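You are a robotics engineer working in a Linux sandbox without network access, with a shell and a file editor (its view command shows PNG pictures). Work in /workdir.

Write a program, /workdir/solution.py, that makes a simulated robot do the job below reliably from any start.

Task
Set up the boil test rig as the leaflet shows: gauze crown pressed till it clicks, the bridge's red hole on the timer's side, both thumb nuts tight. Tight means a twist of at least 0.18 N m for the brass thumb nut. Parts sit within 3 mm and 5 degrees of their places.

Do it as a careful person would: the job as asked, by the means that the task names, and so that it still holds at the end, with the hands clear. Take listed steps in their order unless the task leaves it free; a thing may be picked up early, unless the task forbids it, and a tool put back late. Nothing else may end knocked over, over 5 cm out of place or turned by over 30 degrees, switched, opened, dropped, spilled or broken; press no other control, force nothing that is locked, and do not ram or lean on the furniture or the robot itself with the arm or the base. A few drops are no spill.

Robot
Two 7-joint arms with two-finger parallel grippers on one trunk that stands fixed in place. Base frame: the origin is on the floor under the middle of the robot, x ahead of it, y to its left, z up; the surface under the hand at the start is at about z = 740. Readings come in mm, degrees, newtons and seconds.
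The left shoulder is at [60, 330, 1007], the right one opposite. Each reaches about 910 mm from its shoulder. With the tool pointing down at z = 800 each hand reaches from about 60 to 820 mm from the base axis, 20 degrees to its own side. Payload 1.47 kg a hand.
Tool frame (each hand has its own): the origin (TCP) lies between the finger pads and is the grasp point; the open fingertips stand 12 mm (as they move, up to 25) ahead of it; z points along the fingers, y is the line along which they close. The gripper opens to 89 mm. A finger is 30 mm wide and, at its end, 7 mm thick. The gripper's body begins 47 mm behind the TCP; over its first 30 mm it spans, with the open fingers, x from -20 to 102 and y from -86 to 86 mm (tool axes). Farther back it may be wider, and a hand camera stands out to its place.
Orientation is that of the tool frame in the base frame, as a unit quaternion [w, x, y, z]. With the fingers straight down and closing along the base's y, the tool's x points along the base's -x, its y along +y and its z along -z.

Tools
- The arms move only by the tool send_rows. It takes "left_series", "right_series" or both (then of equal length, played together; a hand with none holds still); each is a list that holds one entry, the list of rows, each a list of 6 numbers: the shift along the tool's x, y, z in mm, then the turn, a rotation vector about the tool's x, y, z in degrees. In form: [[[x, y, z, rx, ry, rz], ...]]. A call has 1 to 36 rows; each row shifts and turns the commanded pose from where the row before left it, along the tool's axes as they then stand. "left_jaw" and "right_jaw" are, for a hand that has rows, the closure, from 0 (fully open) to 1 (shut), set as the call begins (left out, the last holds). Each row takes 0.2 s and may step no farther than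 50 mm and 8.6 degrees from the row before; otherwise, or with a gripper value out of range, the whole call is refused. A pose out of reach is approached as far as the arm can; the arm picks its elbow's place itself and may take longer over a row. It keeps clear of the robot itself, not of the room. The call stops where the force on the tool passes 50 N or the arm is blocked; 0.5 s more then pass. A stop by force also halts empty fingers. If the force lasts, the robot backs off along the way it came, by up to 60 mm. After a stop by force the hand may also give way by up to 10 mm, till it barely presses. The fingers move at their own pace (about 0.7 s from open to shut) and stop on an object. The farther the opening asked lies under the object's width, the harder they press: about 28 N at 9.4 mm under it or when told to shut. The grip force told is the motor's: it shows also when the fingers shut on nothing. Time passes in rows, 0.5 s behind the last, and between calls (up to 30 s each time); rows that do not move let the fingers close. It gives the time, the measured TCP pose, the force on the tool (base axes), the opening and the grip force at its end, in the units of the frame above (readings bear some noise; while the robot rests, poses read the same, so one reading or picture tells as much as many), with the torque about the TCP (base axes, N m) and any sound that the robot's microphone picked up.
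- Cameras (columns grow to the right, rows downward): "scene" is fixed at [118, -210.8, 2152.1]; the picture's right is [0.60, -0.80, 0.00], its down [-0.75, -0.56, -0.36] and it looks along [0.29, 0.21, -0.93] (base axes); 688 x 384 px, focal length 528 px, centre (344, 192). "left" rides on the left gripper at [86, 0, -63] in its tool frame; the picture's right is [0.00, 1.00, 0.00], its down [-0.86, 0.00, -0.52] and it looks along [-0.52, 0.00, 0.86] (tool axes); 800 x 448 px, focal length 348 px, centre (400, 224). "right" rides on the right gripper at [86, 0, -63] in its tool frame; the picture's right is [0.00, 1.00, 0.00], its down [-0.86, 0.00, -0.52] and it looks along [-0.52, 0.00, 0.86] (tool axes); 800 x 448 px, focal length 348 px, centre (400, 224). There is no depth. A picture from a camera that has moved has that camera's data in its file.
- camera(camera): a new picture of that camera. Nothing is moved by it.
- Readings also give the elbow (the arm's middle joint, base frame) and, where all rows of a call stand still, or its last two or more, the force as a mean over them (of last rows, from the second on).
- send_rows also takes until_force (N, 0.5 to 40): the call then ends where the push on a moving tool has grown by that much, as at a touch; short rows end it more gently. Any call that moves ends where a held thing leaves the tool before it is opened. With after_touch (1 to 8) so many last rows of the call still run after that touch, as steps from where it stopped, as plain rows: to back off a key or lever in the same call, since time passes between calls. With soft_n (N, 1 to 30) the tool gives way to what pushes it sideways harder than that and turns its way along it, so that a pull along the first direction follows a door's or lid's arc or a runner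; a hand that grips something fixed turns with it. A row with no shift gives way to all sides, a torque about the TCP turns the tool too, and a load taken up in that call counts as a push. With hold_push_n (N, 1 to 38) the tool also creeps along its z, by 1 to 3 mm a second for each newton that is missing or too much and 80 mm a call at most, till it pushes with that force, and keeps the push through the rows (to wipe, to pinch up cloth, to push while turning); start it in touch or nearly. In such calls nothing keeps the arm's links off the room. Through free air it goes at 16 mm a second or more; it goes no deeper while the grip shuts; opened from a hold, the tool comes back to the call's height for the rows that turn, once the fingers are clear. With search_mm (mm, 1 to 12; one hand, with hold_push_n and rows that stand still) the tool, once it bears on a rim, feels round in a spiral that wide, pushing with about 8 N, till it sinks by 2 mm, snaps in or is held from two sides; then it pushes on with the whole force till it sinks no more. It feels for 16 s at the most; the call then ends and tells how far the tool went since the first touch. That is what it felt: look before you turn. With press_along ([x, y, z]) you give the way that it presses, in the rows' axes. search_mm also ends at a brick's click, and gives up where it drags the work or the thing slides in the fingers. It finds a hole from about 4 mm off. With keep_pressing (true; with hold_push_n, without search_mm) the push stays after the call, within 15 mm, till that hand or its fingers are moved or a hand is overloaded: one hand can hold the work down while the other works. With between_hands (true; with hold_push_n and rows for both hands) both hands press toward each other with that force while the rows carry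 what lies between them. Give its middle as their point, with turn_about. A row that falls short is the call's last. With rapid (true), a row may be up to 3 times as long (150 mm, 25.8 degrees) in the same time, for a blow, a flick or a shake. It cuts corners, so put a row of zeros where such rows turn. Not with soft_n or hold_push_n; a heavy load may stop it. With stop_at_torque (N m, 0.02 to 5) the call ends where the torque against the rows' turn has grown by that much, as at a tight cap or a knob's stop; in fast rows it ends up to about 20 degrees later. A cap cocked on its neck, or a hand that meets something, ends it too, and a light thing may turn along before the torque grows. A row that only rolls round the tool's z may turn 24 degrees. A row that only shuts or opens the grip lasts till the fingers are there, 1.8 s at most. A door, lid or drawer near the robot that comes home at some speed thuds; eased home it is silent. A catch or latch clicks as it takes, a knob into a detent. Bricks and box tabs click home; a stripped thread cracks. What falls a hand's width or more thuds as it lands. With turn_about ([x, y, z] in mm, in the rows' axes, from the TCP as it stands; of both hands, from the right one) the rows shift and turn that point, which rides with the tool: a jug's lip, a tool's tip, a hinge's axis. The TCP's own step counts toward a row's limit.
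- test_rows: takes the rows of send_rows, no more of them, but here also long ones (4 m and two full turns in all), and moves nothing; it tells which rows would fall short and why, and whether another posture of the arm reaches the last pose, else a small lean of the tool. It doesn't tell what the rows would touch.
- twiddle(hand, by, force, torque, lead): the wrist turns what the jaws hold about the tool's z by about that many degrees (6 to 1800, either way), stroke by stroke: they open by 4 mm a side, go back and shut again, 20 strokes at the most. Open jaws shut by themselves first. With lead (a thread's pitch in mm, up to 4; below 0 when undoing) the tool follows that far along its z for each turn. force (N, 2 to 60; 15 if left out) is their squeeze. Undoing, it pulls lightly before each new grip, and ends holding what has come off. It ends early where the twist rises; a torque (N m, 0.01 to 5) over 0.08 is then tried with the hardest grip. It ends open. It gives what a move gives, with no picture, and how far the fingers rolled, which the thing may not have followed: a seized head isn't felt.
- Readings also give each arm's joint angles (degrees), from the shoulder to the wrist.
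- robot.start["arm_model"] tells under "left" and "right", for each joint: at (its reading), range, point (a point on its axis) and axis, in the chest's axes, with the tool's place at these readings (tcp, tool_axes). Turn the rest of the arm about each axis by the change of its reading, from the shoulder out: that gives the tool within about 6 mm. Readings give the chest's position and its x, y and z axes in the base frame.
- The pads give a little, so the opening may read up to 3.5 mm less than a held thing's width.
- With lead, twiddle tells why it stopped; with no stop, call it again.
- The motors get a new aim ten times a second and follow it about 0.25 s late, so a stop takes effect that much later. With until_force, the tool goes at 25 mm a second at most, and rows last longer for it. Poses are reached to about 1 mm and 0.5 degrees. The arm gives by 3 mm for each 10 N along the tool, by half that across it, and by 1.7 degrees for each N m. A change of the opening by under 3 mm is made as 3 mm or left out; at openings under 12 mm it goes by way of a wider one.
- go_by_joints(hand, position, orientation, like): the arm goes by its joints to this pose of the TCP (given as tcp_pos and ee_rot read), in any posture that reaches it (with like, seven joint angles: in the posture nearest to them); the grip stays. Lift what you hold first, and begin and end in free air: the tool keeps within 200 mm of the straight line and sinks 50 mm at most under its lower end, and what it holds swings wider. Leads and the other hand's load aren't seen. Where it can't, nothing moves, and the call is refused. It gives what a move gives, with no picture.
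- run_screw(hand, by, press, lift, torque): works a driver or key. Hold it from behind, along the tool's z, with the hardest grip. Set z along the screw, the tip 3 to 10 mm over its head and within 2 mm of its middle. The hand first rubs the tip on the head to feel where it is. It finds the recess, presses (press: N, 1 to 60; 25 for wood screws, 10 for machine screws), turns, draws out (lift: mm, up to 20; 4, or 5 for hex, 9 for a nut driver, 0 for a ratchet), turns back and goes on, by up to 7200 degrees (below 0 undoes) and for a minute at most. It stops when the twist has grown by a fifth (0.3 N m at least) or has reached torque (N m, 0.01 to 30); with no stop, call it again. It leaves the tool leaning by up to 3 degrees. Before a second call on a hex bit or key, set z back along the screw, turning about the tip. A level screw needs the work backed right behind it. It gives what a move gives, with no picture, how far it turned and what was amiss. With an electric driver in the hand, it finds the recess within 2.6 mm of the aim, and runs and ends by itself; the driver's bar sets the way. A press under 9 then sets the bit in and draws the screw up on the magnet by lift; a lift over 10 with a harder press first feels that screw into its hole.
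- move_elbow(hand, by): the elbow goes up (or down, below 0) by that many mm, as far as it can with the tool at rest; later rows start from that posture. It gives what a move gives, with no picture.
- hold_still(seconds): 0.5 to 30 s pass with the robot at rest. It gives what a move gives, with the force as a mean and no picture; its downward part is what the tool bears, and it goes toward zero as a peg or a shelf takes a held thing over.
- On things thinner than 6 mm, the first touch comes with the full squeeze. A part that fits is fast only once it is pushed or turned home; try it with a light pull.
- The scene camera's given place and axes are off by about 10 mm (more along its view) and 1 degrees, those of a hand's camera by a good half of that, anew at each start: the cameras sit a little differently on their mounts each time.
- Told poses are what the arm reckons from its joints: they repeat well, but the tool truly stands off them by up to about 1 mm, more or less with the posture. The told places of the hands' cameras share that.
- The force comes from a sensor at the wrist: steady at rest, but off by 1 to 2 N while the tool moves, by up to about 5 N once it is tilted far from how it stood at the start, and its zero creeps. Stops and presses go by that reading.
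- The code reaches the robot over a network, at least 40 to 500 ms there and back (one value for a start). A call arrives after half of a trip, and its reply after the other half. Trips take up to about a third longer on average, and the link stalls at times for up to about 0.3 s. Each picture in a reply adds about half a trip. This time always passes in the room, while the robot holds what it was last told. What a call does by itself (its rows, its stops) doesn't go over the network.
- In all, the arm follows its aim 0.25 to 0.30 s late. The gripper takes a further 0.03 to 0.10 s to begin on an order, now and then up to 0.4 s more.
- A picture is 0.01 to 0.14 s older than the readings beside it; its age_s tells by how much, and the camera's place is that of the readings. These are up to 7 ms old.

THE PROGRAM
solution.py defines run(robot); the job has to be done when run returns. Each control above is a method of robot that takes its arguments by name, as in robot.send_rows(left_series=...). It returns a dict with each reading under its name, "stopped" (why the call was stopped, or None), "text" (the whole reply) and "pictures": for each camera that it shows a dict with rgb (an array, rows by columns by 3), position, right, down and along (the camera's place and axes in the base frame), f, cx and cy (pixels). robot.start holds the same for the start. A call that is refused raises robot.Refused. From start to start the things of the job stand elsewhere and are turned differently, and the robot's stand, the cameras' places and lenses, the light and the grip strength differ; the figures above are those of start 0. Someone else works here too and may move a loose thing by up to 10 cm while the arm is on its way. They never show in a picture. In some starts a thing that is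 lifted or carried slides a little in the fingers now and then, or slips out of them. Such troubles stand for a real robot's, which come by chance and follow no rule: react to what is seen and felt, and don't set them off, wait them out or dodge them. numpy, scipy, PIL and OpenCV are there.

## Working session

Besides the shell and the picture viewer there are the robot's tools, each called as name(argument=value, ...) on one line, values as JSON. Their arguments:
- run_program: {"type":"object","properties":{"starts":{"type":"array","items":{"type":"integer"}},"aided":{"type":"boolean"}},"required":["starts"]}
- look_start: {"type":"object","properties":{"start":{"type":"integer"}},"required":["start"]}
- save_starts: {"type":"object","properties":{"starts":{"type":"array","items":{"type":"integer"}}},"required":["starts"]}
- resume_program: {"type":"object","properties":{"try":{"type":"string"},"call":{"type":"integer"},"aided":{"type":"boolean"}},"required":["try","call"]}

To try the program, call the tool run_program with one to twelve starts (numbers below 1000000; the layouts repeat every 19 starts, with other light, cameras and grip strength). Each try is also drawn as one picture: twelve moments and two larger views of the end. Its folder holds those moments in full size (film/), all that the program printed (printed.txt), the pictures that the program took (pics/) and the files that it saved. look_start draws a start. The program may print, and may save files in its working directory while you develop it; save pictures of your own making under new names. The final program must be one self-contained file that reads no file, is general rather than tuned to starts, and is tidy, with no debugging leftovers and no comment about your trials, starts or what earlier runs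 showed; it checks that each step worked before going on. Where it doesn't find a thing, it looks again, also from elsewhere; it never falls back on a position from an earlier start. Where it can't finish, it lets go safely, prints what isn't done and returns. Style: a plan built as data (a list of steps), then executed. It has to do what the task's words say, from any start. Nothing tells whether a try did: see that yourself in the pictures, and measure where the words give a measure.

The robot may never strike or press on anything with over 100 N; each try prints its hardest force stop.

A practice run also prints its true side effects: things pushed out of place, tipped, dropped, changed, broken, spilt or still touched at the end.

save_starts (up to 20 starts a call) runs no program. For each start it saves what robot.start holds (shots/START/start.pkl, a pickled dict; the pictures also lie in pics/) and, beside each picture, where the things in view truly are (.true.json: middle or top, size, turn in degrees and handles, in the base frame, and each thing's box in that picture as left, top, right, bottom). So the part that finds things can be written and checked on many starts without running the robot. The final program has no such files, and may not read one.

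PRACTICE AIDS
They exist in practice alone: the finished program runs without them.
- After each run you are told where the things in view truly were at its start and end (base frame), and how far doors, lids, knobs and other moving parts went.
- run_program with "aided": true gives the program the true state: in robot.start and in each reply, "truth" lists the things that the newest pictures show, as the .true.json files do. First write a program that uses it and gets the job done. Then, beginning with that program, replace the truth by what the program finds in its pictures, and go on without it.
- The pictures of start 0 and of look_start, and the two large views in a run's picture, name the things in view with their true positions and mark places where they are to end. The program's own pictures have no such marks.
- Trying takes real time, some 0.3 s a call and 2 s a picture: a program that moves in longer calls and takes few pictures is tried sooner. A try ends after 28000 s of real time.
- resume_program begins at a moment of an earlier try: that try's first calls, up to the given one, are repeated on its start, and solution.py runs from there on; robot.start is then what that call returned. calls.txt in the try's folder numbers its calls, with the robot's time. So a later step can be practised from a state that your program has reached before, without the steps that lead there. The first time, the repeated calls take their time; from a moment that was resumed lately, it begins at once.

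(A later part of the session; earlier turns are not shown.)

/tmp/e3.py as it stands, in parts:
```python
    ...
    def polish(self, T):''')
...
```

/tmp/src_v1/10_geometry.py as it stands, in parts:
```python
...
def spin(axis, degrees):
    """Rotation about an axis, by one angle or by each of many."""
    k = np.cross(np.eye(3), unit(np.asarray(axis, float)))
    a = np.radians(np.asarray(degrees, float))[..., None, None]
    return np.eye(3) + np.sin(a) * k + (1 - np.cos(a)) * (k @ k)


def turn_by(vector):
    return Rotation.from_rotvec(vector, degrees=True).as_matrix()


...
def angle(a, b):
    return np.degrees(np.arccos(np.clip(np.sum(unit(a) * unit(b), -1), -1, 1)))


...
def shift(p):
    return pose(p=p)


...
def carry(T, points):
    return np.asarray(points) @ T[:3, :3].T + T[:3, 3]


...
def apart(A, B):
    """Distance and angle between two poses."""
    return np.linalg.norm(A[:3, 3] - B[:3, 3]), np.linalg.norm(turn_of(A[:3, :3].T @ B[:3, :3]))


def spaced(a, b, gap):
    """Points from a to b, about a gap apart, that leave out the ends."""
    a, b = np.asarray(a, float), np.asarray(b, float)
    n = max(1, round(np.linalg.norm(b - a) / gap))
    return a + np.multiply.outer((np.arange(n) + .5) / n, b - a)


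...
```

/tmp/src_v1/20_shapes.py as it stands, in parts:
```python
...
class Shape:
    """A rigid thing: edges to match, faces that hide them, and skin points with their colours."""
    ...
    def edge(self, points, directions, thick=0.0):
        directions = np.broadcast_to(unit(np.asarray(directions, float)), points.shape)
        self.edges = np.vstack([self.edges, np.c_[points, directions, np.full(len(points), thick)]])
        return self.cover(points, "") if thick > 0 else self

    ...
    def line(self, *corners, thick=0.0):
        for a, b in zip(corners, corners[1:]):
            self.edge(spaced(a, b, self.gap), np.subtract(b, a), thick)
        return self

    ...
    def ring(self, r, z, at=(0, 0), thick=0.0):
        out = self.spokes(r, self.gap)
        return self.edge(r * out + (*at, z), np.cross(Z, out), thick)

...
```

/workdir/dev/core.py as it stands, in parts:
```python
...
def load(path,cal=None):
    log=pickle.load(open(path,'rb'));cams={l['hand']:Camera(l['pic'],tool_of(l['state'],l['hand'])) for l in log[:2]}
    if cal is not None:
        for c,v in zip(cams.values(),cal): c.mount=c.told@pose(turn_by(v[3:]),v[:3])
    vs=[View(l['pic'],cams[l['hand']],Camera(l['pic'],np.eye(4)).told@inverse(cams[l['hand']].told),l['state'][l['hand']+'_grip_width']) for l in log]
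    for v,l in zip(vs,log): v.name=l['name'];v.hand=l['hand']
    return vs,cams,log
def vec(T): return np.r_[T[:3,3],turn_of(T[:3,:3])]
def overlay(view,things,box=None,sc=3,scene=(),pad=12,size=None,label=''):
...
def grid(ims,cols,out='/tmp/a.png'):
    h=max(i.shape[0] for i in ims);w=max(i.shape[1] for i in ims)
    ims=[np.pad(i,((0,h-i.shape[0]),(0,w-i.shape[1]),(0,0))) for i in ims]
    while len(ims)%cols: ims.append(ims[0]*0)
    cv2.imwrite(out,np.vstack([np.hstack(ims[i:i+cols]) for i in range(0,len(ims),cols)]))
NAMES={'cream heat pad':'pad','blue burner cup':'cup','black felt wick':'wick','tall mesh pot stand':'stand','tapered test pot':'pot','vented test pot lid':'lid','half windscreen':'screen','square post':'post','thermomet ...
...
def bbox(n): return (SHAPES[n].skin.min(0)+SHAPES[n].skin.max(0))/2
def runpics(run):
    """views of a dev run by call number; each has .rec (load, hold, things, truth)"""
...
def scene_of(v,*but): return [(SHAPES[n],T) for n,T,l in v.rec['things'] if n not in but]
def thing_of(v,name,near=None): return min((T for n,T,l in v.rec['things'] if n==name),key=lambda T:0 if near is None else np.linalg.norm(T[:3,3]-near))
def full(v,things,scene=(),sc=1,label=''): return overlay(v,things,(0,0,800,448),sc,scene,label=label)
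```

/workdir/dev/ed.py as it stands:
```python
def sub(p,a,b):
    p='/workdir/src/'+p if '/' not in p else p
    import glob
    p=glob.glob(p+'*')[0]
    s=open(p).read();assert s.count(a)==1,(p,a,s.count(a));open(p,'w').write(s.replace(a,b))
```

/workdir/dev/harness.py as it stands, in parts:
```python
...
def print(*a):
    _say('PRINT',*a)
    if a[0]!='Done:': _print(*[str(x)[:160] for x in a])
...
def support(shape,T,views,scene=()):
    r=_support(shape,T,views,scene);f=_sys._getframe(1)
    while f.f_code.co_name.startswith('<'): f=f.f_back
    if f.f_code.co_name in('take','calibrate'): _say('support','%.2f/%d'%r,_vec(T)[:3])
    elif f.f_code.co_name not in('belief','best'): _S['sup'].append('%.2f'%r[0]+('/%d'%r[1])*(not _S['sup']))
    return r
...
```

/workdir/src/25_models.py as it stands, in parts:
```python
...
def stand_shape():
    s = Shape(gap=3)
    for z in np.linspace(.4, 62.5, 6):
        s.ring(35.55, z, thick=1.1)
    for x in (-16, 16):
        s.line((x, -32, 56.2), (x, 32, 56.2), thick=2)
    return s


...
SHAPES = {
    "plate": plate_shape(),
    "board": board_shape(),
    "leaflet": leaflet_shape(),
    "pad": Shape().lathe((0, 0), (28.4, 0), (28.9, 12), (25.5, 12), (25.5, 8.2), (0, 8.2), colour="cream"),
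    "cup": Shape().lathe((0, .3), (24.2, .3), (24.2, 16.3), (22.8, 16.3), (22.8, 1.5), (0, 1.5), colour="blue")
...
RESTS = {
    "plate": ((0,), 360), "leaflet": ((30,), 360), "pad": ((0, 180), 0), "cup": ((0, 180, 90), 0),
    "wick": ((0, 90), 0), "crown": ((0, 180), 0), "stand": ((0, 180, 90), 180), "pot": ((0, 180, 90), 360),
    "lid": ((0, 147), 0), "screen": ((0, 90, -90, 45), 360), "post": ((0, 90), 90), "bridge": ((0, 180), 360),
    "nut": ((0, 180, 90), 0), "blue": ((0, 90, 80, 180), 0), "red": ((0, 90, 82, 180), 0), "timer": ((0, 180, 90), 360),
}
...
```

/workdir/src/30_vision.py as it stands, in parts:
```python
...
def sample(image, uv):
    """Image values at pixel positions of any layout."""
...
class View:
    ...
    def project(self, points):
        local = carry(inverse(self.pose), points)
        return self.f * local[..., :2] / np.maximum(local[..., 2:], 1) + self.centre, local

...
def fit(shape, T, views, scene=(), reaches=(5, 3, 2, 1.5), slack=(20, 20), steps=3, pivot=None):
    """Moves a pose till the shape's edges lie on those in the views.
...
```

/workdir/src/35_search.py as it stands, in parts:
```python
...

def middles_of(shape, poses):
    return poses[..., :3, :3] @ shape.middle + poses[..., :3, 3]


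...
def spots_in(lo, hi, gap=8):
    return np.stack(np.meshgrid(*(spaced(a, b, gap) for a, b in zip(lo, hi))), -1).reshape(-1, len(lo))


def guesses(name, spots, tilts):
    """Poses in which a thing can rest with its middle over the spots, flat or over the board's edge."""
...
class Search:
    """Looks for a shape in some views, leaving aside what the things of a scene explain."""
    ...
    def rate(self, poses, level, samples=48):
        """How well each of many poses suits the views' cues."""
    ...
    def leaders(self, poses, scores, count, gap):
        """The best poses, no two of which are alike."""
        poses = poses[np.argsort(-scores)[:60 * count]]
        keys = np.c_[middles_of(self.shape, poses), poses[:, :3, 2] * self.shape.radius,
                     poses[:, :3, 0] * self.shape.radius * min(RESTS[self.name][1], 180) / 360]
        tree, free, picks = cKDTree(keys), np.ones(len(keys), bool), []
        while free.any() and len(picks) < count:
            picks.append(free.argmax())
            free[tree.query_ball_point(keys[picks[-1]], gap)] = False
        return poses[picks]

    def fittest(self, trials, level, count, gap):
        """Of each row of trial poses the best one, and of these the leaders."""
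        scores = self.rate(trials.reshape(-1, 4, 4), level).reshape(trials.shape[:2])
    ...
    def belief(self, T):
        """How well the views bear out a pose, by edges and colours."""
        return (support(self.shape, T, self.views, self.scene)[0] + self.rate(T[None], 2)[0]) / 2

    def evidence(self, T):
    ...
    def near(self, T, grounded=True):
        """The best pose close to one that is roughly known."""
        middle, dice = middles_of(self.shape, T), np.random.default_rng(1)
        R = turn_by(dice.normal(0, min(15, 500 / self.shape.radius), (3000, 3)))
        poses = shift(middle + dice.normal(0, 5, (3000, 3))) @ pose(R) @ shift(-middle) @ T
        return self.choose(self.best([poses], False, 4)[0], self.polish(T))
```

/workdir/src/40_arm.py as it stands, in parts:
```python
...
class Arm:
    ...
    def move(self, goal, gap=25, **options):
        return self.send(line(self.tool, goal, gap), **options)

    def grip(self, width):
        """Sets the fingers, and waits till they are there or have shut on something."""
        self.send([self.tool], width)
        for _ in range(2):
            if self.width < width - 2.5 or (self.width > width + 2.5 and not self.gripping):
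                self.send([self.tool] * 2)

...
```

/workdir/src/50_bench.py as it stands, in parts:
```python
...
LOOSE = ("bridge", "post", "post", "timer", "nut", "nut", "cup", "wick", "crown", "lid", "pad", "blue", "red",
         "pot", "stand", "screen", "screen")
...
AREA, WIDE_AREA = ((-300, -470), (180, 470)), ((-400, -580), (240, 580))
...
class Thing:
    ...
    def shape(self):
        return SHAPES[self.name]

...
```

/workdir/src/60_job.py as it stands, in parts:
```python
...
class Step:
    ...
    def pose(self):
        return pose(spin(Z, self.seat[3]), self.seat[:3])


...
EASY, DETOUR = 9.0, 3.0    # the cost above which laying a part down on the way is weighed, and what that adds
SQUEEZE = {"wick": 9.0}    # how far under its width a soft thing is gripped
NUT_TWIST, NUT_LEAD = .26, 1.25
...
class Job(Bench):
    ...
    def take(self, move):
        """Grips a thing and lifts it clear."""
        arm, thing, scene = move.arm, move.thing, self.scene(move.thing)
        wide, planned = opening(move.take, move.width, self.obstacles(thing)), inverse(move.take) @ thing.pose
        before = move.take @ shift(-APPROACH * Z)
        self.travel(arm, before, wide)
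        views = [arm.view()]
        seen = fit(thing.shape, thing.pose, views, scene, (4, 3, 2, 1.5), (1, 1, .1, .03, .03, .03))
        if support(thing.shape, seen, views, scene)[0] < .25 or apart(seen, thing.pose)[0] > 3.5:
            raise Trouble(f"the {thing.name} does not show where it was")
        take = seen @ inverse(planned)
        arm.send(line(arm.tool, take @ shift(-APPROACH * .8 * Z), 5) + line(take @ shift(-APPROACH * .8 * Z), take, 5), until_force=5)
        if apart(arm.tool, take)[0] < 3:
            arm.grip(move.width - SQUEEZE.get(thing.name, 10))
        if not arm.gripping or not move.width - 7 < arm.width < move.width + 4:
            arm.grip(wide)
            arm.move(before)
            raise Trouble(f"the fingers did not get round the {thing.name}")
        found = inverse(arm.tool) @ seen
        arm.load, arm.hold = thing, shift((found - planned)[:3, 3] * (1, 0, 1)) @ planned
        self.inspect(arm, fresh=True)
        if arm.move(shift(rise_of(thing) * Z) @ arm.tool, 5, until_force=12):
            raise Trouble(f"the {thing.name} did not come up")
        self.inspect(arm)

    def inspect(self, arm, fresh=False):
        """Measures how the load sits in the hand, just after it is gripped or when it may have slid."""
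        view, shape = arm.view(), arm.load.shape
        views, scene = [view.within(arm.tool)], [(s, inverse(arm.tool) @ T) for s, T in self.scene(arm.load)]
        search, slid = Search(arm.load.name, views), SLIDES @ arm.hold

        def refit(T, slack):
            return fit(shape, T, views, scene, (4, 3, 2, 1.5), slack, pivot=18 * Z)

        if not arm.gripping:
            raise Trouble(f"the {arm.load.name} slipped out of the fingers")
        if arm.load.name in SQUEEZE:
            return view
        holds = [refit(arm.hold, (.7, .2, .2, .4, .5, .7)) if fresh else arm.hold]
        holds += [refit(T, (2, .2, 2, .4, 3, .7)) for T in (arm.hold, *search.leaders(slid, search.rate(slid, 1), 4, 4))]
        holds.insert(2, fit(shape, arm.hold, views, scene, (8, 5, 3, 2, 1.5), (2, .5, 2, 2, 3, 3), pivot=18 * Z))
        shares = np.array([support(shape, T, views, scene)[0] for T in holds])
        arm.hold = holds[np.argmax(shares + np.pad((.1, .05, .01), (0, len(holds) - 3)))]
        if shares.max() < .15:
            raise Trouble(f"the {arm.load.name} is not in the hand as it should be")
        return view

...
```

```bash
cd /workdir; cat > /tmp/t.py <<'EOF'
exec(open('/workdir/dev/core.py').read())
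P=runpics('017_start10');ns=[r['n'] for r in P.recs];n=283
vs=[P[m] for m in [m for m in ns if m<=n][-3:]];scene=scene_of(vs[-1],'stand');T=pose(spin(Z,81.4),(-84.3,370.4,-10.4));sh=SHAPES['stand']
ims=[overlay(v,[(sh,T)],scene=scene,size=500) for v in vs]+[overlay(v,[(sh,T)],scene=[(SHAPES['leaflet'],shift(v.pose[:3,3]))]*0,size=500) for v in vs]
for i,v in enumerate(vs):
    uv=v.project(carry(T,sh.skin))[0];c=(uv.min(0)+uv.max(0))/2;h=np.ptp(uv,axis=0).max()/2+12
    ims[3+i]=overlay(v,[],(*(c-h),*(c+h)),500/(2*h))
grid(ims,3)
print([support(sh,T,[v],scene) for v in vs],Search('stand',vs,scene).rate(T[None],2))
EOF
OMP_NUM_THREADS=1 python3 /tmp/t.py; grep "<screen\|calibrate\|support" runs/017_start10/log.txt | head -8 | cut -c1-700
```

```text
[(np.float64(0.2763971899560534), 486), (np.float64(0.5331598507971088), 486), (np.float64(0.2593539142395534), 486)] [0.23]
   2 > calibrate right [4s/3s]
  25 support 0.53/12387 [0. 0. 0.]
  25 < calibrate (View View View View View) [715.3 -49.7 762.3 0. 0. -0.1] [0.6 -0.5 6.1 0.1 -0. -0.1] 0.57/956 0.58 0.56 0.46 0.46 0.47 0.55
  35 > calibrate left [72s/76s]
  58 support 0.46/12387 [0. 0. 0.]
  58 < calibrate (View View View View View) [714.9 -49.7 762.3 0. 0. 0.3] [-1.2 -2.9 -11.9 0.1 0.1 0.6] 0.41/1375 0.41 0.40 0.41 0.41 0.40 0.46
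 140 <bridge [-129.6 -0.7 -5. ] t0> <post [-84.7 -325.3 69.5] t0> <post [-84.5 -255.2 69.5] t0> <timer [-52.3 -194.8 -1.6] t0> <nut [-205.8 103.2 -1.7] t0> <nut [-238.6 -13. -8.3] t52> <cup [-181.5 273.3 -3.7] t0> <wick [-241.6 347.4 -3.6] t24> <crown [-79.2 246.9 1.7] t0> <lid [-171.6 -353. -3.4] t0> <pad [-189.6 200.2 -3.8] t0> <blue [-43.9 -249. 7.7] t89> <red [56.6 -341. 92.4] t0> <pot [-212.7 -137.5 15.6] t0> <stand [23.2 461.4 2.2] t12> <screen [33.3 259.4 33.3] t0> <screen [115.6 -163.3 29.2] t8>
 155 support 0.51/263 [-190.1 200. -10. ]
```

View /tmp/a.png

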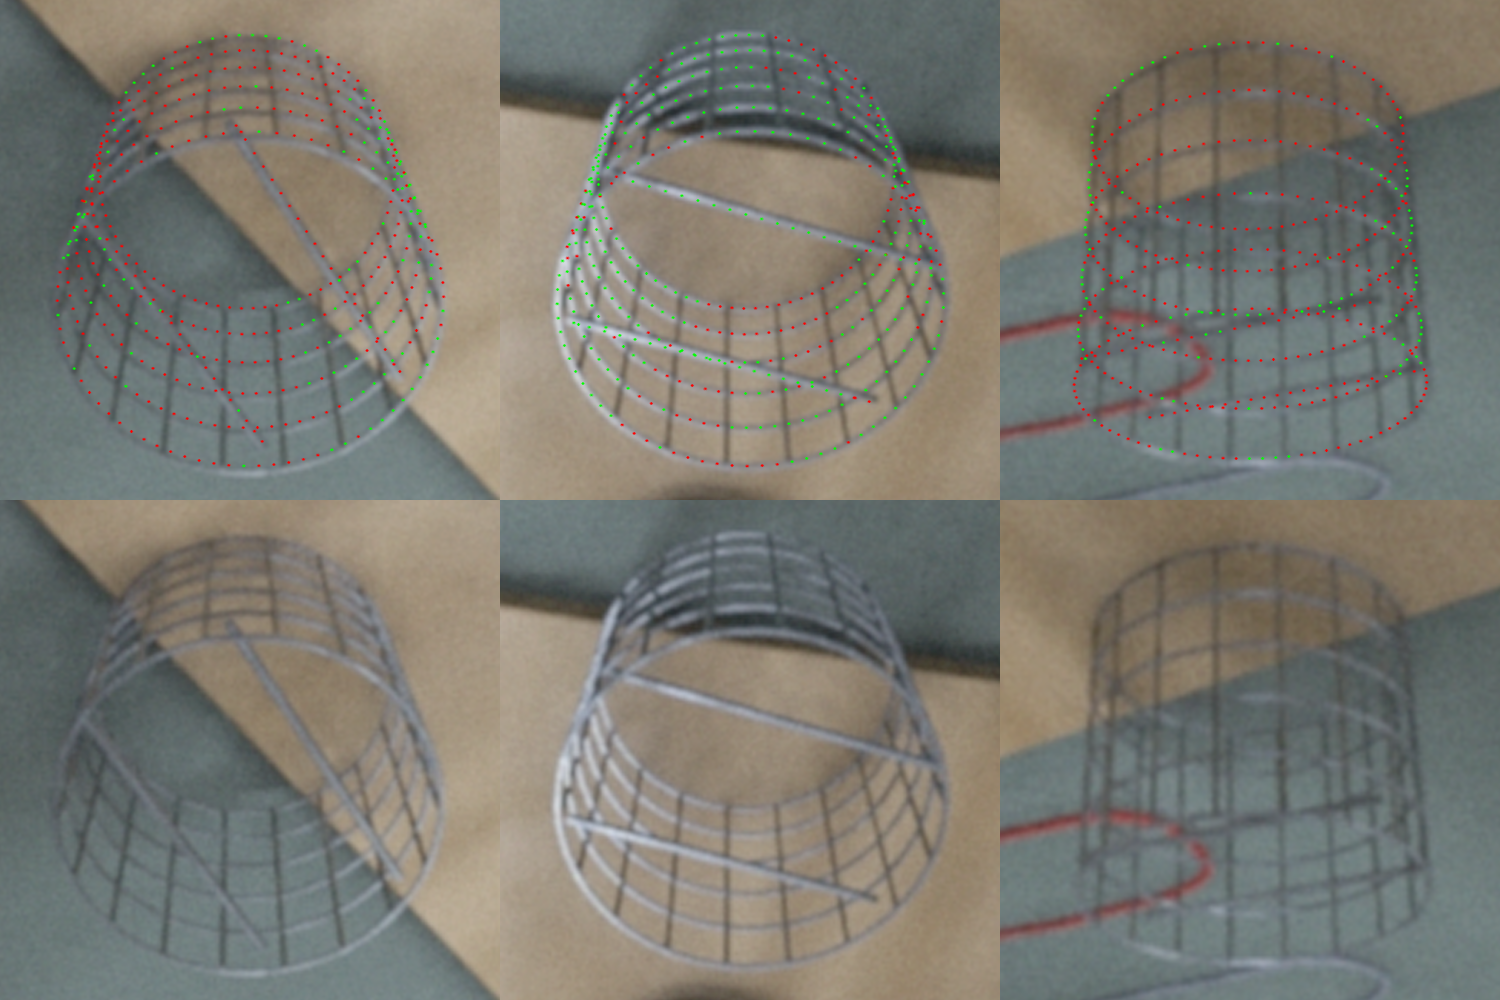

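```bash
cd /workdir; python3 - <<'EOF'
exec(open('/workdir/dev/ed.py').read())
sub('60','''        if apart(arm.tool, take)[0] < 3:
            arm.grip(move.width - SQUEEZE.get(thing.name, 10))
        if not arm.gripping or not move.width - 7 < arm.width < move.width + 4:''','''        if apart(arm.tool, take)[0] < 3:
            arm.grip(move.width - 10)
        if not arm.gripping or not -(10 if thing.name in SOFT else 7) < arm.width - move.width < 4:''')
sub('60','SQUEEZE = {"wick": 9.0}    # how far under its width a soft thing is gripped','SOFT = ("wick",)           # things that change their shape in the grip')
sub('60','if arm.load.name in SQUEEZE:','if arm.load.name in SOFT:')
EOF
cat > /tmp/t.py <<'EOF'
exec(open('/workdir/dev/core.py').read())
for run,n in (('017_start10',283),('014_start0',166),('014_start13',196)):
    P=runpics(run);ns=[r['n'] for r in P.recs]
    n=[int(l.split()[0]) for l in open(glob.glob(f'runs/{run}*')[0]+'/log.txt') if 'locate True <stand' in l][-1] if run<'017' else n
    vs=[P[m] for m in [m for m in ns if m<=n][-3:]];scene=scene_of(vs[-1],'stand');sh=SHAPES['stand']
    T=pose(spin(Z,81.4),(-84.3,370.4,-10.4)) if run>'017' else Search('stand',vs,scene).near(thing_of(vs[-1],'stand'))[0]
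    Ts=[fit(sh,T,[v],scene,(3,2,1.5),(1,.5)) for v in vs];print(run,[round(support(sh,U,[v],scene)[0],2) for U,v in zip(Ts,vs)])
    for r in (35.55,36.3,34.8):
      out=[]
      for ph in np.arange(0,18,1.5):
        s=Shape(gap=3)
        for o in spin(Z,np.arange(0,360,18)+ph)@X: s.line(r*o,r*o+62.5*Z,thick=1.1)
        out.append(np.mean([support(s,U,[v],scene)[0] for U,v in zip(Ts,vs)]))
      print(r,np.array(out))
EOF
OMP_NUM_THREADS=1 python3 /tmp/t.py; sed -n 1,143p src/20_shapes.py | sed -n 27,60p
```

```text
017_start10 [np.float64(0.32), np.float64(0.55), np.float64(0.26)]
35.55 [0.25 0.25 0.27 0.28 0.28 0.29 0.3  0.3  0.27 0.27 0.28 0.27]
36.3 [0.25 0.25 0.23 0.24 0.25 0.27 0.28 0.29 0.29 0.28 0.28 0.26]
34.8 [0.26 0.27 0.25 0.25 0.26 0.28 0.28 0.26 0.26 0.25 0.27 0.25]
014_start0 [np.float64(0.73), np.float64(0.74), np.float64(0.57)]
35.55 [0.41 0.4  0.44 0.41 0.39 0.39 0.39 0.4  0.39 0.4  0.41 0.43]
36.3 [0.43 0.46 0.43 0.43 0.42 0.39 0.39 0.37 0.38 0.37 0.4  0.42]
34.8 [0.39 0.37 0.38 0.39 0.38 0.4  0.37 0.4  0.39 0.38 0.39 0.39]
014_start13 [np.float64(0.65), np.float64(0.62), np.float64(0.48)]
35.55 [0.34 0.36 0.36 0.34 0.36 0.34 0.35 0.36 0.36 0.36 0.35 0.37]
36.3 [0.36 0.36 0.35 0.35 0.33 0.33 0.33 0.34 0.34 0.35 0.34 0.34]
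34.8 [0.32 0.32 0.34 0.33 0.33 0.32 0.33 0.32 0.35 0.36 0.37 0.35]

    @cached_property
    def looks(self):
        """For each of the BEARINGS, a few samples to look for: point, direction and paint (-1 for an edge)."""
        table, paints = [], np.array([list(PAINTS).index(p) if p else -1 for p in self.paint])
        spots = np.c_[self.skin, 0 * self.skin, paints][paints >= 0]
        spots = spots[::len(spots) // 200 + 1]
        for eye in self.middle + 330 * BEARINGS:
            edges = self.outline(eye)
            edges = edges[edges[:, 6] >= 0]
            edges[:, 6] = -1
            edges, shown = (rows[~self.hides(rows[:, :3], eye)] for rows in (edges, spots))
            rows = np.resize(scattered(edges, 48), (48, 7))
            if len(shown) > len(spots) / 10:
                rows[3::4] = np.resize(scattered(shown, 12), (12, 7))
            table.append(rows)
        return np.array(table, np.float32)

    def edge(self, points, directions, thick=0.0):
        directions = np.broadcast_to(unit(np.asarray(directions, float)), points.shape)
        self.edges = np.vstack([self.edges, np.c_[points, directions, np.full(len(points), thick)]])
        return self.cover(points, "") if thick > 0 else self

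    def cover(self, points, colour):
        self.skin = np.vstack([self.skin, points])
        self.paint = np.r_[self.paint, np.full(len(points), colour)]
        return self

    def line(self, *corners, thick=0.0):
        for a, b in zip(corners, corners[1:]):
            self.edge(spaced(a, b, self.gap), np.subtract(b, a), thick)
        return self

    def frame(self, x0, y0, x1, y1, z):
```

```bash
cd /workdir; cat > /tmp/t.py <<'EOF'
exec(open('/workdir/dev/core.py').read())
ims=[]
for run,n in (('017_start10',283),('014_start0',166),('014_start13',196)):
    P=runpics(run);ns=[r['n'] for r in P.recs]
    n=[int(l.split()[0]) for l in open(glob.glob(f'runs/{run}*')[0]+'/log.txt') if 'locate True <stand' in l][-1] if run<'017' else n
    vs=[P[m] for m in [m for m in ns if m<=n][-3:]];scene=scene_of(vs[-1],'stand');sh=SHAPES['stand']
    T=pose(spin(Z,81.4),(-84.3,370.4,-10.4)) if run>'017' else Search('stand',vs,scene).near(thing_of(vs[-1],'stand'))[0]
    Ts=[fit(sh,T,[v],scene,(3,2,1.5),(1,.5)) for v in vs]
    th=np.radians(np.arange(0,360,.25));z=np.arange(66,-3,-.5)
    G=np.stack([35.55*np.cos(th)[None]+0*z[:,None],35.55*np.sin(th)[None]+0*z[:,None],z[:,None]+0*th],-1)
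    for U,v in list(zip(Ts,vs))[:2+(run>'017')*0]:
        im=sample(v.rgb[:,:,::-1].copy(),v.project(carry(U,G))[0]);im=(255*(im/255.)**.7).astype('u1').copy()
        for a in range(0,360,30): cv2.putText(im,'|%d'%a,(4*a-2,10),0,.4,(0,255,255),1)
        ims.append(im)
    best=[]
    for cnt in range(14,29):
      for ph in np.arange(0,1,.125):
        s=Shape(gap=5)
        for o in spin(Z,(np.arange(cnt)+ph)*360/cnt)@X: s.line(35.55*o,35.55*o+62.5*Z,thick=1.1)
        best.append((round(np.mean([support(s,U,[v],scene)[0] for U,v in zip(Ts,vs)]),2),cnt,float(ph)))
    print(sorted(best)[::-1][:4])
grid(ims,1)
EOF
OMP_NUM_THREADS=1 python3 /tmp/t.py
```

```text
[(np.float64(0.4), 18, 0.5), (np.float64(0.33), 18, 0.625), (np.float64(0.32), 18, 0.375), (np.float64(0.31), 17, 0.0)]
[(np.float64(0.56), 18, 0.5), (np.float64(0.51), 18, 0.625), (np.float64(0.43), 28, 0.625), (np.float64(0.43), 27, 0.875)]
[(np.float64(0.59), 18, 0.375), (np.float64(0.49), 18, 0.25), (np.float64(0.41), 27, 0.5), (np.float64(0.39), 14, 0.375)]
```

View /tmp/a.png

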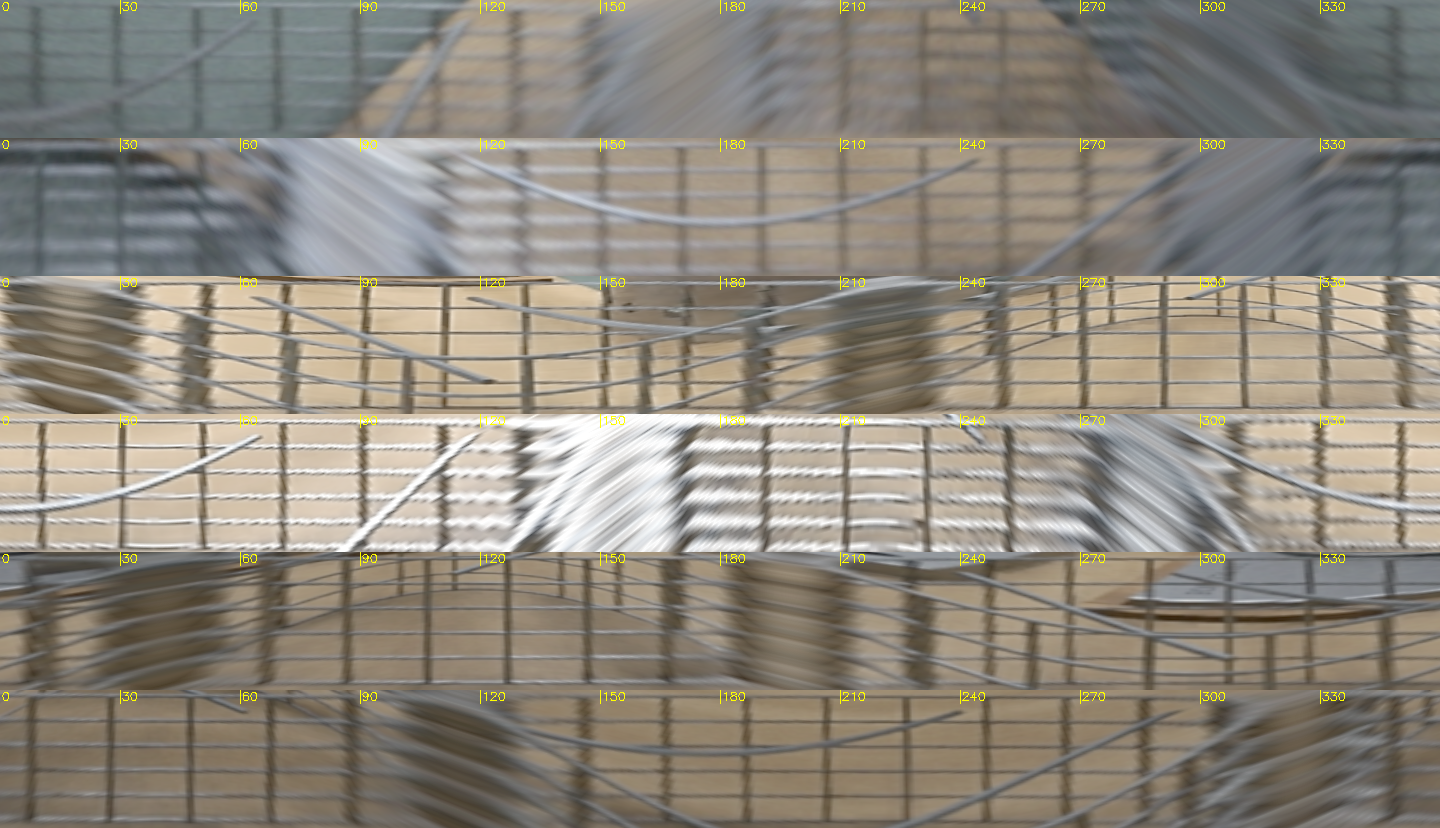

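```bash
cd /workdir; sed -n 69,72p src/20_shapes.py; cat > dev/det3.py <<'EOF'
# survey detection of one part on the overview pictures of dev runs, the rest of the scene as finally found
exec(open('/workdir/dev/core.py').read())
name=sys.argv[1]
for run in sys.argv[2:]:
    P=runpics(run);ns=[r['n'] for r in P.recs];recs=[r for r in P.recs if not r['things']]
    ov=[r['n'] for h in('right','left') for r in [r for r in recs if r['hand']==h][-5:]];vs=[P[n] for n in ov]
    last=[r for r in P.recs if len(r['things'])==20][0];scene=[(SHAPES[n],T) for n,T,l in last['things'][:3+LOOSE.index(name)]]
    t=time.process_time();T,b=Search(name,vs,scene).best(guesses(name,spots_in(*AREA),RESTS[name][0] if name in('blue','red','screen') else (0,)))
    tr=[t for v in vs for t in v.rec['truth'] if NAMES.get(t['name'])==name];c=carry(vs[-1].rec['rig']@T,bbox(name));x=min(tr,key=lambda t:np.linalg.norm(c-t['centre']))
    print(run,'%.2f'%b,(c-x['centre']).round(1),'tilt %.0f/%d'%(angle(T[:3,2],Z),x['tilt']),'yaw %.1f'%((np.degrees(np.arctan2(T[1,0],T[0,0]))-90-x['yaw']+90)%180-90),'%.0fs'%(time.process_time()-t),flush=True)
EOF
export OMP_NUM_THREADS=1; R="017_start10 014_start10 017_start0 017_start4 017_start2 017_start5 017_start6 017_start7 017_start8 014_start13"
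python3 dev/det3.py stand $R > /tmp/c1.txt 2>&1 &
sleep 2; python3 - <<'EOF'
exec(open('/workdir/dev/ed.py').read())
sub('25','''    s = Shape(gap=3)
    for z in np.linspace(.4, 62.5, 6):
        s.ring(35.55, z, thick=1.1)
    for x in (-16, 16):
        s.line((x, -32, 56.2), (x, 32, 56.2), thick=2)
    return s
''','''    s = Shape(gap=4.14)
    for z in np.linspace(.4, 62.5, 6):
        s.ring(35.55, z, thick=1.1)
    for foot in 35.55 * spin(Z, np.arange(10, 360, 20)) @ X:
        s.line(foot, foot + 62.5 * Z, thick=1.1)
    for x in (-16, 16):
        s.edge(spaced((x, -32, 56.2), (x, 32, 56.2), 1.5), Y, thick=2)
    return s
''')
EOF
python3 dev/det3.py stand $R 2>&1 | head; wait; echo; head /tmp/c1.txt
```

```text
    def spokes(self, r, gap):
        a = spaced(-self.span, self.span, min(np.degrees(gap / max(r, .1)), 30))
        return np.c_[np.cos(np.radians(a)), np.sin(np.radians(a)), 0 * a]

017_start10 0.16 [-116.9 -513.7    2. ] tilt 12/0 yaw -75.6 10s
014_start10 0.15 [-123.8 -510.8   -3.6] tilt 6/0 yaw -85.2 7s
017_start0 0.46 [-0.2 -0.5 -1.2] tilt 0/0 yaw -0.2 8s
017_start4 0.34 [-1.5  0.2  0.4] tilt 14/14 yaw -1.2 7s
017_start2 0.42 [-1.5  0.2 -1.8] tilt 0/0 yaw -0.4 8s
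017_start5 0.50 [-0.3  0.6 -0.6] tilt 0/0 yaw 0.3 9s
017_start6 0.44 [ 0.2  0.2 -0.2] tilt 0/0 yaw -0.4 9s
017_start7 0.32 [-0.9  0.9 -1.4] tilt 0/0 yaw 0.1 10s
017_start8 0.42 [ 0.   0.3 -1. ] tilt 0/0 yaw 0.2 11s
014_start13 0.38 [ 0.2  0.7 -0.7] tilt 0/0 yaw 0.4 10s

017_start10 0.17 [-117.8 -513.5   -1.3] tilt 12/0 yaw 17.5 9s
014_start10 0.17 [-118.  -511.9   -1.4] tilt 10/0 yaw 86.2 8s
017_start0 0.42 [-0.2 -0.8 -1.2] tilt 0/0 yaw -1.2 7s
017_start4 0.36 [-1.5  0.3  0.4] tilt 14/14 yaw 2.6 9s
017_start2 0.41 [-1.4  0.2 -1.8] tilt 0/0 yaw -0.8 7s
017_start5 0.47 [-0.3  0.5 -0.6] tilt 0/0 yaw 0.2 8s
017_start6 0.41 [ 0.2  0.2 -0.2] tilt 0/0 yaw -0.6 7s
017_start7 0.29 [-0.9  0.5 -1.4] tilt 0/0 yaw 0.2 7s
017_start8 0.39 [-0.1  0.4 -1. ] tilt 0/0 yaw 0.0 9s
014_start13 0.37 [-0.3  0.4 -0.7] tilt 0/0 yaw 0.4 8s
```

```bash
cd /workdir; cat > /tmp/t.py <<'EOF'
exec(open('/workdir/dev/core.py').read())
P=runpics('017_start10');recs=[r for r in P.recs if not r['things']]
ov=[r['n'] for h in('right','left') for r in [r for r in recs if r['hand']==h][-5:]];vs=[P[n] for n in ov]
last=[r for r in P.recs if len(r['things'])==20][0];scene=[(SHAPES[n],T) for n,T,l in last['things'][:3+LOOSE.index('stand')]]
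T=pose(spin(Z,81.4),(-84.3,370.4,-10.4));s=Search('stand',vs,scene);sh=s.shape
U=s.polish(T);print(vec(U),s.belief(U),[s.rate(U[None],l) for l in range(3)],s.rate(U[None],0,12),[support(sh,U,[v],scene) for v in vs[5:]])
G=np.vstack(list(guesses('stand',spots_in(*AREA),(0,))));r=s.rate(G,0,12);d=np.linalg.norm(middles_of(sh,G)-middles_of(sh,U),axis=1)<7
print(len(G),np.sort(r[d])[::-1][:5],(r>r[d].max()).sum());r=s.rate(G,0);print(np.sort(r[d])[::-1][:5],(r>r[d].max()).sum(),middles_of(sh,G[np.argsort(-r)[:200:20]]))
grid([overlay(v,[(sh,U)],scene=scene,size=300,pad=25) for v in vs[5:]]+[overlay(v,[(sh,U)],scene=[(SHAPES['leaflet'],shift(1e4*Z))],size=300,pad=25)*0+cv2.resize(v.rgb[:,:,::-1],(300,300)) for v in vs[5:]],5)
EOF
OMP_NUM_THREADS=1 python3 /tmp/t.py
```

```text
[-84.78 370.17 -10.4   -0.    -0.    81.63] 0.21931243561205296 [array([0.24]), array([0.24]), array([0.17])] [0.23] [(np.float64(0.17587500560493832), 680), (np.float64(0.2778250338478326), 680), (np.float64(0.27195064433878835), 680), (np.float64(0.2089931153016438), 680), (np.float64(0.38616458212057453), 680)]
155220 [0.26 0.26 0.25 0.25 0.25] 4
[0.24 0.24 0.23 0.22 0.22] 4 [[-208.   -139.41   24.1 ]
 [-208.   -139.41   18.72]
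 [ -88.    370.42   24.1 ]
 [ -88.    370.42   18.75]
 [-216.   -139.41   18.63]
 [ -88.    378.39   18.36]
 [-184.    203.14   24.1 ]
 [ -88.    378.39   18.57]
 [-184.    274.83   24.1 ]
 [-208.   -131.44   18.7 ]]
```

View /tmp/a.png

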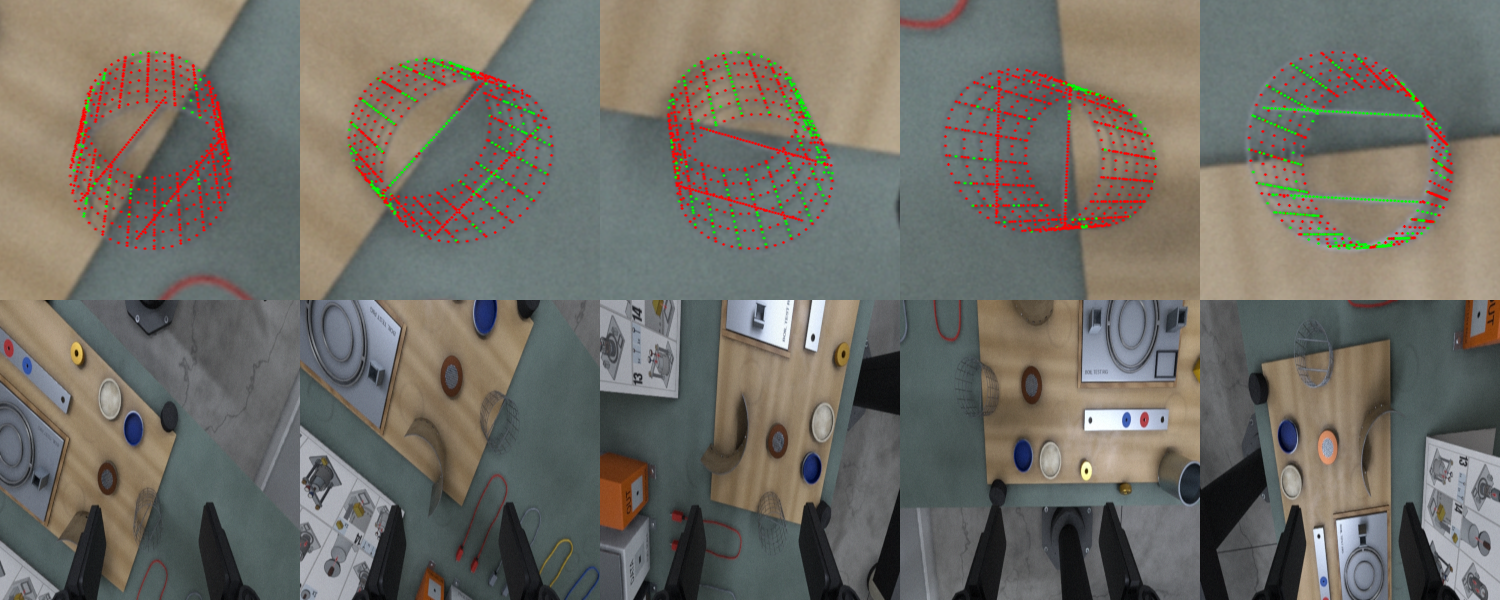

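```bash
cd /workdir; python3 - <<'EOF'
exec(open('/workdir/dev/ed.py').read())
sub('35','''            free[tree.query_ball_point(keys[picks[-1]], gap)] = False
''','''            free[tree.query_ball_point(keys[picks[-1]], gap)] = False
            elsewhere = np.linalg.norm(keys[:, :3] - keys[picks[-1], :3], axis=1) > self.shape.radius
            if (~elsewhere[picks]).sum() > count / 3 and (free & elsewhere).any():
                free &= elsewhere
''')
sub('35','"""The best poses, no two of which are alike."""','"""The best poses, no two of which are alike, and not all at one place."""')
EOF
export OMP_NUM_THREADS=1; python3 dev/det3.py stand 017_start10 014_start10 017_start7 017_start4 2>&1 | head
cat > dev/bel.py <<'EOF'
import sys,re,glob,collections
good=collections.defaultdict(list);bad=collections.defaultdict(list)
for f in sorted(sum([glob.glob(f'/workdir/runs/{a}*/log.txt') for a in sys.argv[1:]],[])):
    ex=[]
    for l in open(f):
        if '< examine' in l: m=re.search(r'\(\[(.*)\] (\S+)\)',l);ex.append(([float(x) for x in m[1].split()[:3]],float(m[2])))
        if '< locate' in l:
            m=re.search(r'<(\w+) .*err\[(.*)\] t(\d+)/(\d+)',l)
            if m:
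                e=max(abs(float(x)) for x in m[2].split());ok=e<9 or (m[1]=='nut' and e>50 and 'True' in l)
                for p,b in ex: (good if ok and max(abs(a-c) for a,c in zip(p,ex[-1][0]))<8 else bad)[m[1]].append(b)
            ex=[]
for n in good: print(n,'good',sorted(good[n])[:6],'median',sorted(good[n])[len(good[n])//2],'bad',sorted(bad[n])[::-1][:8])
EOF
python3 dev/bel.py 014 017; grep -h "support.*/1[0-9][0-9][0-9][0-9] " runs/01[47]*/log.txt | awk '{printf "%s ",substr($3,1,4)}'
```

```text
017_start10 0.22 [-0.7 -0.9 -0.6] tilt 0/0 yaw -0.4 11s
014_start10 0.23 [-0.5 -0.5 -0.5] tilt 0/0 yaw -0.4 11s
017_start7 0.32 [-0.9  0.9 -1.4] tilt 0/0 yaw 0.1 11s
017_start4 0.34 [-1.5  0.2  0.5] tilt 14/14 yaw -1.2 10s
pad good [0.44, 0.46, 0.49, 0.5, 0.52, 0.53] median 0.53 bad [0.32, 0.2]
cup good [0.44, 0.45, 0.45, 0.46, 0.47, 0.49] median 0.49 bad []
wick good [0.46, 0.48, 0.48, 0.48, 0.49, 0.49] median 0.55 bad [0.5, 0.5, 0.46, 0.45, 0.44, 0.44, 0.43, 0.35]
crown good [0.4, 0.43, 0.44, 0.44, 0.45, 0.45] median 0.45 bad []
stand good [0.25, 0.25, 0.27, 0.27, 0.28, 0.29] median 0.33 bad [0.18, 0.14, 0.14, 0.13, 0.13, 0.12, 0.11, 0.11]
pot good [0.43, 0.45] median 0.45 bad []
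lid good [0.49, 0.52] median 0.52 bad []
screen good [0.46, 0.47, 0.49, 0.52, 0.53, 0.55] median 0.52 bad [0.22, 0.21, 0.19]
post good [0.55, 0.58, 0.59, 0.59, 0.6, 0.6] median 0.59 bad []
bridge good [0.61, 0.66] median 0.66 bad []
nut good [0.44, 0.47, 0.49, 0.49] median 0.49 bad []
blue good [0.48, 0.53, 0.55] median 0.53 bad []
red good [0.39, 0.53] median 0.53 bad []
timer good [0.56, 0.62] median 0.62 bad []
0.60 0.66 0.51 0.46 0.59 0.57 0.49 0.57 0.55 0.56 0.53 0.46 0.64 0.61 0.46 0.55 0.47 0.64 0.61 0.61 0.60 0.47 0.58 0.60 
```

```bash
cd /workdir; python3 - <<'EOF'
exec(open('/workdir/dev/ed.py').read())
sub('35','''        return (support(self.shape, T, self.views, self.scene)[0] + self.rate(T[None], 2)[0]) / 2
''','''        both = support(self.shape, T, self.views, self.scene)[0] + self.rate(T[None], 2)[0]
        return both / 2 / FAINTNESS.get(self.name, 1)
''')
sub('35','''

def middles_of''','''FAINTNESS = {"stand": .78}    # thin wires show less clearly than edges do


def middles_of''')
EOF
grep -h -B1 "locate.*wick" runs/017_start[57]/log.txt | cut -c1-110 | grep -v "^--" | head -40
```

```text
 133 < examine ([-36.8 221. -10. 0. 0. 0.4] 0.66) 0.79/309 0.79 0.78 0.78 0.78 0.77 0.79
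 133 < locate True <wick [-36.8 221. 1. ] t0>err[-0.4 0.3 -0. ] t0/0
 146 < examine ([-36.7 221.1 -10. 0. -0. -1.6] 0.63) 0.70/311 0.70 0.71 0.71 0.71 0.72 0.78
 146 < locate True <wick [-36.7 221.1 1. ] t0>err[-0.2 0.3 -0.1] t0/0
 159 < examine ([-36.6 221. -10. 0. 0. -1.2] 0.63) 0.79/312 0.79 0.72 0.72 0.72 0.72 0.79
 159 < locate True <wick [-36.6 221. 1. ] t0>err[-0.1 0.3 -0.1] t0/0
 197 < examine ([-37. 220.9 -10. 0. -0. -1.2] 0.60) 0.81/300 0.81 0.67 0.67 0.67 0.67 0.81
 197 < locate True <wick [-37. 220.9 1. ] t0>err[-0.5 0.2 -0. ] t0/0
 223 < examine ([-88. 203. -10. -0. 0. -4.2] 0.69) 0.89/336 0.89 0.84 0.84 0.84 0.84 0.89
 223 < locate True <wick [-88. 203. 1.] t0>err[-0.5 0.1 -0.1] t0/0
 237 < examine ([-88. 203.3 -10. -0. 0. -4.2] 0.57) 0.69/301 0.69 0.61 0.61 0.61 0.65 0.69
 237 < locate True <wick [-88. 203.3 1. ] t0>err[-0.5 -0.5 -0. ] t0/0
 277 < examine ([-88. 203.7 -10. 0. -0. -8.8] 0.59) 0.71/300 0.71 0.69 0.69 0.69 0.68 0.71
 277 < locate True <wick [-88. 203.7 1. ] t0>err[-0.5 -0.2 -0. ] t0/0
 293 < examine ([-88.3 203.3 -10. 0. 0. 10.8] 0.54) 0.73/300 0.73 0.58 0.58 0.58 0.58 0.72
 293 < locate True <wick [-88.3 203.3 1. ] t0>err[-0.7 -0.6 -0.1] t0/0
 135 < examine ([-123.8 372.1 -10. -0. 0. 0.9] 0.54) 0.63/310 0.63 0.62 0.62 0.62 0.62 0.64
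 135 < locate True <wick [-123.8 372.1 1. ] t0>err[0.4 0.4 0.1] t0/0
 147 < examine ([-123.4 372.2 -10. 0. -0. -16. ] 0.50) 0.56/300 0.56 0.56 0.56 0.56 0.55 0.56
 147 < locate True <wick [-123.4 372.2 1. ] t0>err[0.8 -0.6 0.1] t0/0
 161 < examine ([-123.5 371.9 -10. 0. 0. -15.3] 0.51) 0.57/300 0.57 0.57 0.57 0.57 0.58 0.58
 161 < locate True <wick [-123.5 371.9 1. ] t0>err[0.7 0.1 0.1] t0/0
 201 < examine ([-123.7 371.5 -10. 0. 0. 6.4] 0.49) 0.54/302 0.54 0.54 0.54 0.54 0.54 0.52
 201 < locate True <wick [-123.7 371.5 1. ] t0>err[0.6 -0.2 0.1] t0/0
 213 < examine ([-123.6 370.7 -10. 0. -0. -32.4] 0.51) 0.59/301 0.59 0.58 0.58 0.58 0.57 0.57
 213 < locate True <wick [-123.6 370.7 1. ] t0>err[0.7 -0.1 0.1] t0/0
 225 < examine ([-124. 370.3 -10. -0. -0. 3.5] 0.49) 0.55/299 0.55 0.54 0.54 0.54 0.54 0.54
 225 < locate True <wick [-124. 370.3 1. ] t0>err[0.2 -0.4 0.1] t0/0
 267 < examine ([-123.8 370.5 -10. -0. 0. -1.4] 0.50) 0.53/299 0.53 0.55 0.55 0.55 0.55 0.55
 267 < locate True <wick [-123.8 370.5 1. ] t0>err[0.4 -0.3 0.1] t0/0
 287 < examine ([-180.1 303.5 -10. -0. -0. -23.4] 0.53) 0.56/338 0.56 0.55 0.55 0.55 0.55 0.56
 287 < locate True <wick [-180.1 303.5 1. ] t0>err[0.2 -0.3 0.1] t0/0
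```

```bash
cd /workdir; for f in runs/01[47]*/log.txt; do grep -B1 "locate.*wick" $f | grep -v "^--" | paste - - | python3 -c "
import sys,re
for l in sys.stdin:
    m=re.search(r'err\[(.*)\] t(\d+)/(\d+)',l)
    if m and (max(abs(float(x)) for x in m[1].split())>3.5 or abs(int(m[2])-int(m[3]))>4): print('$f'[5:16],re.sub(r'\s+',' ',l)[:200])
"; done | head -20
```

```text
014_start4/  189 < examine ([196.7 -36.8 -9.1 -74. 36.2 128.8] 0.35) 189 < locate True <wick [189.4 -30.3 -4.1] t63>err[189.5 -29.9 -25.7] t63/0 
014_start4/  197 < examine ([197.6 -56.8 -2.9 -71.9 35.9 114.4] 0.46) 197 < locate True <wick [191.2 -49. 1.7] t65>err[191.3 -48.6 -19.9] t65/0 
014_start4/  228 < examine ([195.9 -49.7 -6.6 -73. 18.9 100.2] 0.50) 228 < locate True <wick [189.2 -42.4 -1.8] t65>err[189.2 -42. -23.4] t65/0 
014_start4/  236 < examine ([205.2 -41.1 -12.4 -72.7 20.4 99.6] 0.45) 236 < locate True <wick [198.6 -33.6 -7.7] t65>err[198.7 -33.2 -29.3] t65/0 
014_start4/  244 < examine ([200.7 -46.1 -8.2 -72.9 19.5 99.9] 0.50) 244 < locate True <wick [194. -38.7 -3.5] t65>err[194.1 -38.3 -25.1] t65/0 
014_start4/  251 < examine ([200.2 -47. -7.9 -67.2 63.8 145.3] 0.44) 251 < locate True <wick [193.5 -39.6 -3.2] t65>err[193.6 -39.2 -24.8] t65/0 
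014_start4/  280 < examine ([199.8 -46.4 -7.6 -67.1 63.4 145.6] 0.43) 280 < locate True <wick [193.1 -39.1 -2.9] t65>err[193.2 -38.6 -24.5] t65/0 
014_start4/  288 < examine ([199.8 -47.2 -8.6 -67.1 63.8 145.3] 0.44) 288 < locate True <wick [193.2 -39.8 -3.9] t65>err[193.2 -39.4 -25.5] t65/0 
```

```bash
cd /workdir; cat > /tmp/t.py <<'EOF'
exec(open('/workdir/dev/core.py').read())
P=runpics('014_start4');ns=[r['n'] for r in P.recs];n=228
vs=[P[m] for m in [m for m in ns if m<=n][-2:]];T=pose(turn_by([-73,18.9,100.2]),(195.9,-49.7,-6.6));L=thing_of(vs[0],'leaflet');print(vec(L))
grid([full(v,[(SHAPES['wick'],T),(SHAPES['leaflet'],L)]) for v in vs],2)
for r in sorted(glob.glob('runs/01[47]*')):
    recs=pickle.load(open(r+'/pics.pkl','rb'));L=[t[1] for t in recs[-1]['things'] if t[0]=='leaflet'][0];print(r[5:],L[:3,3].round(),(recs[-1]['rig']@L)[:3,3].round(),np.degrees(np.arctan2(-L[0,1],L[1,1])).round(),angle(L[:3,2],Z).round())
EOF
OMP_NUM_THREADS=1 python3 /tmp/t.py
```

```text
[175.25 106.75 -15.78   3.68  30.18 -12.43]
014_start0 [120. -39. -16.] [785.  10. 746.] -3.0 30.0
014_start10 [184.  22. -16.] [899. -27. 746.] -2.0 30.0
014_start13 [183.  -4. -16.] [797.  46. 745.] 0.0 30.0
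014_start4 [175. 107. -16.] [840.   8. 747.] -13.0 30.0
017_start0 [120. -39. -16.] [785.  10. 745.] -3.0 30.0
017_start10 [184.  23. -15.] [899. -26. 747.] -2.0 30.0
017_start2 [185. -47. -16.] [849. -46. 745.] 3.0 31.0
017_start4 [175. 107. -15.] [839.   8. 746.] -13.0 30.0
017_start5 [183. -20. -15.] [ 748. -119.  747.] 6.0 31.0
017_start6 [185. -11. -16.] [801.  40. 747.] -1.0 30.0
017_start7 [154.  64. -16.] [769.  15. 745.] 5.0 30.0
017_start8 [187. -52. -16.] [752. -52. 746.] -10.0 30.0
```

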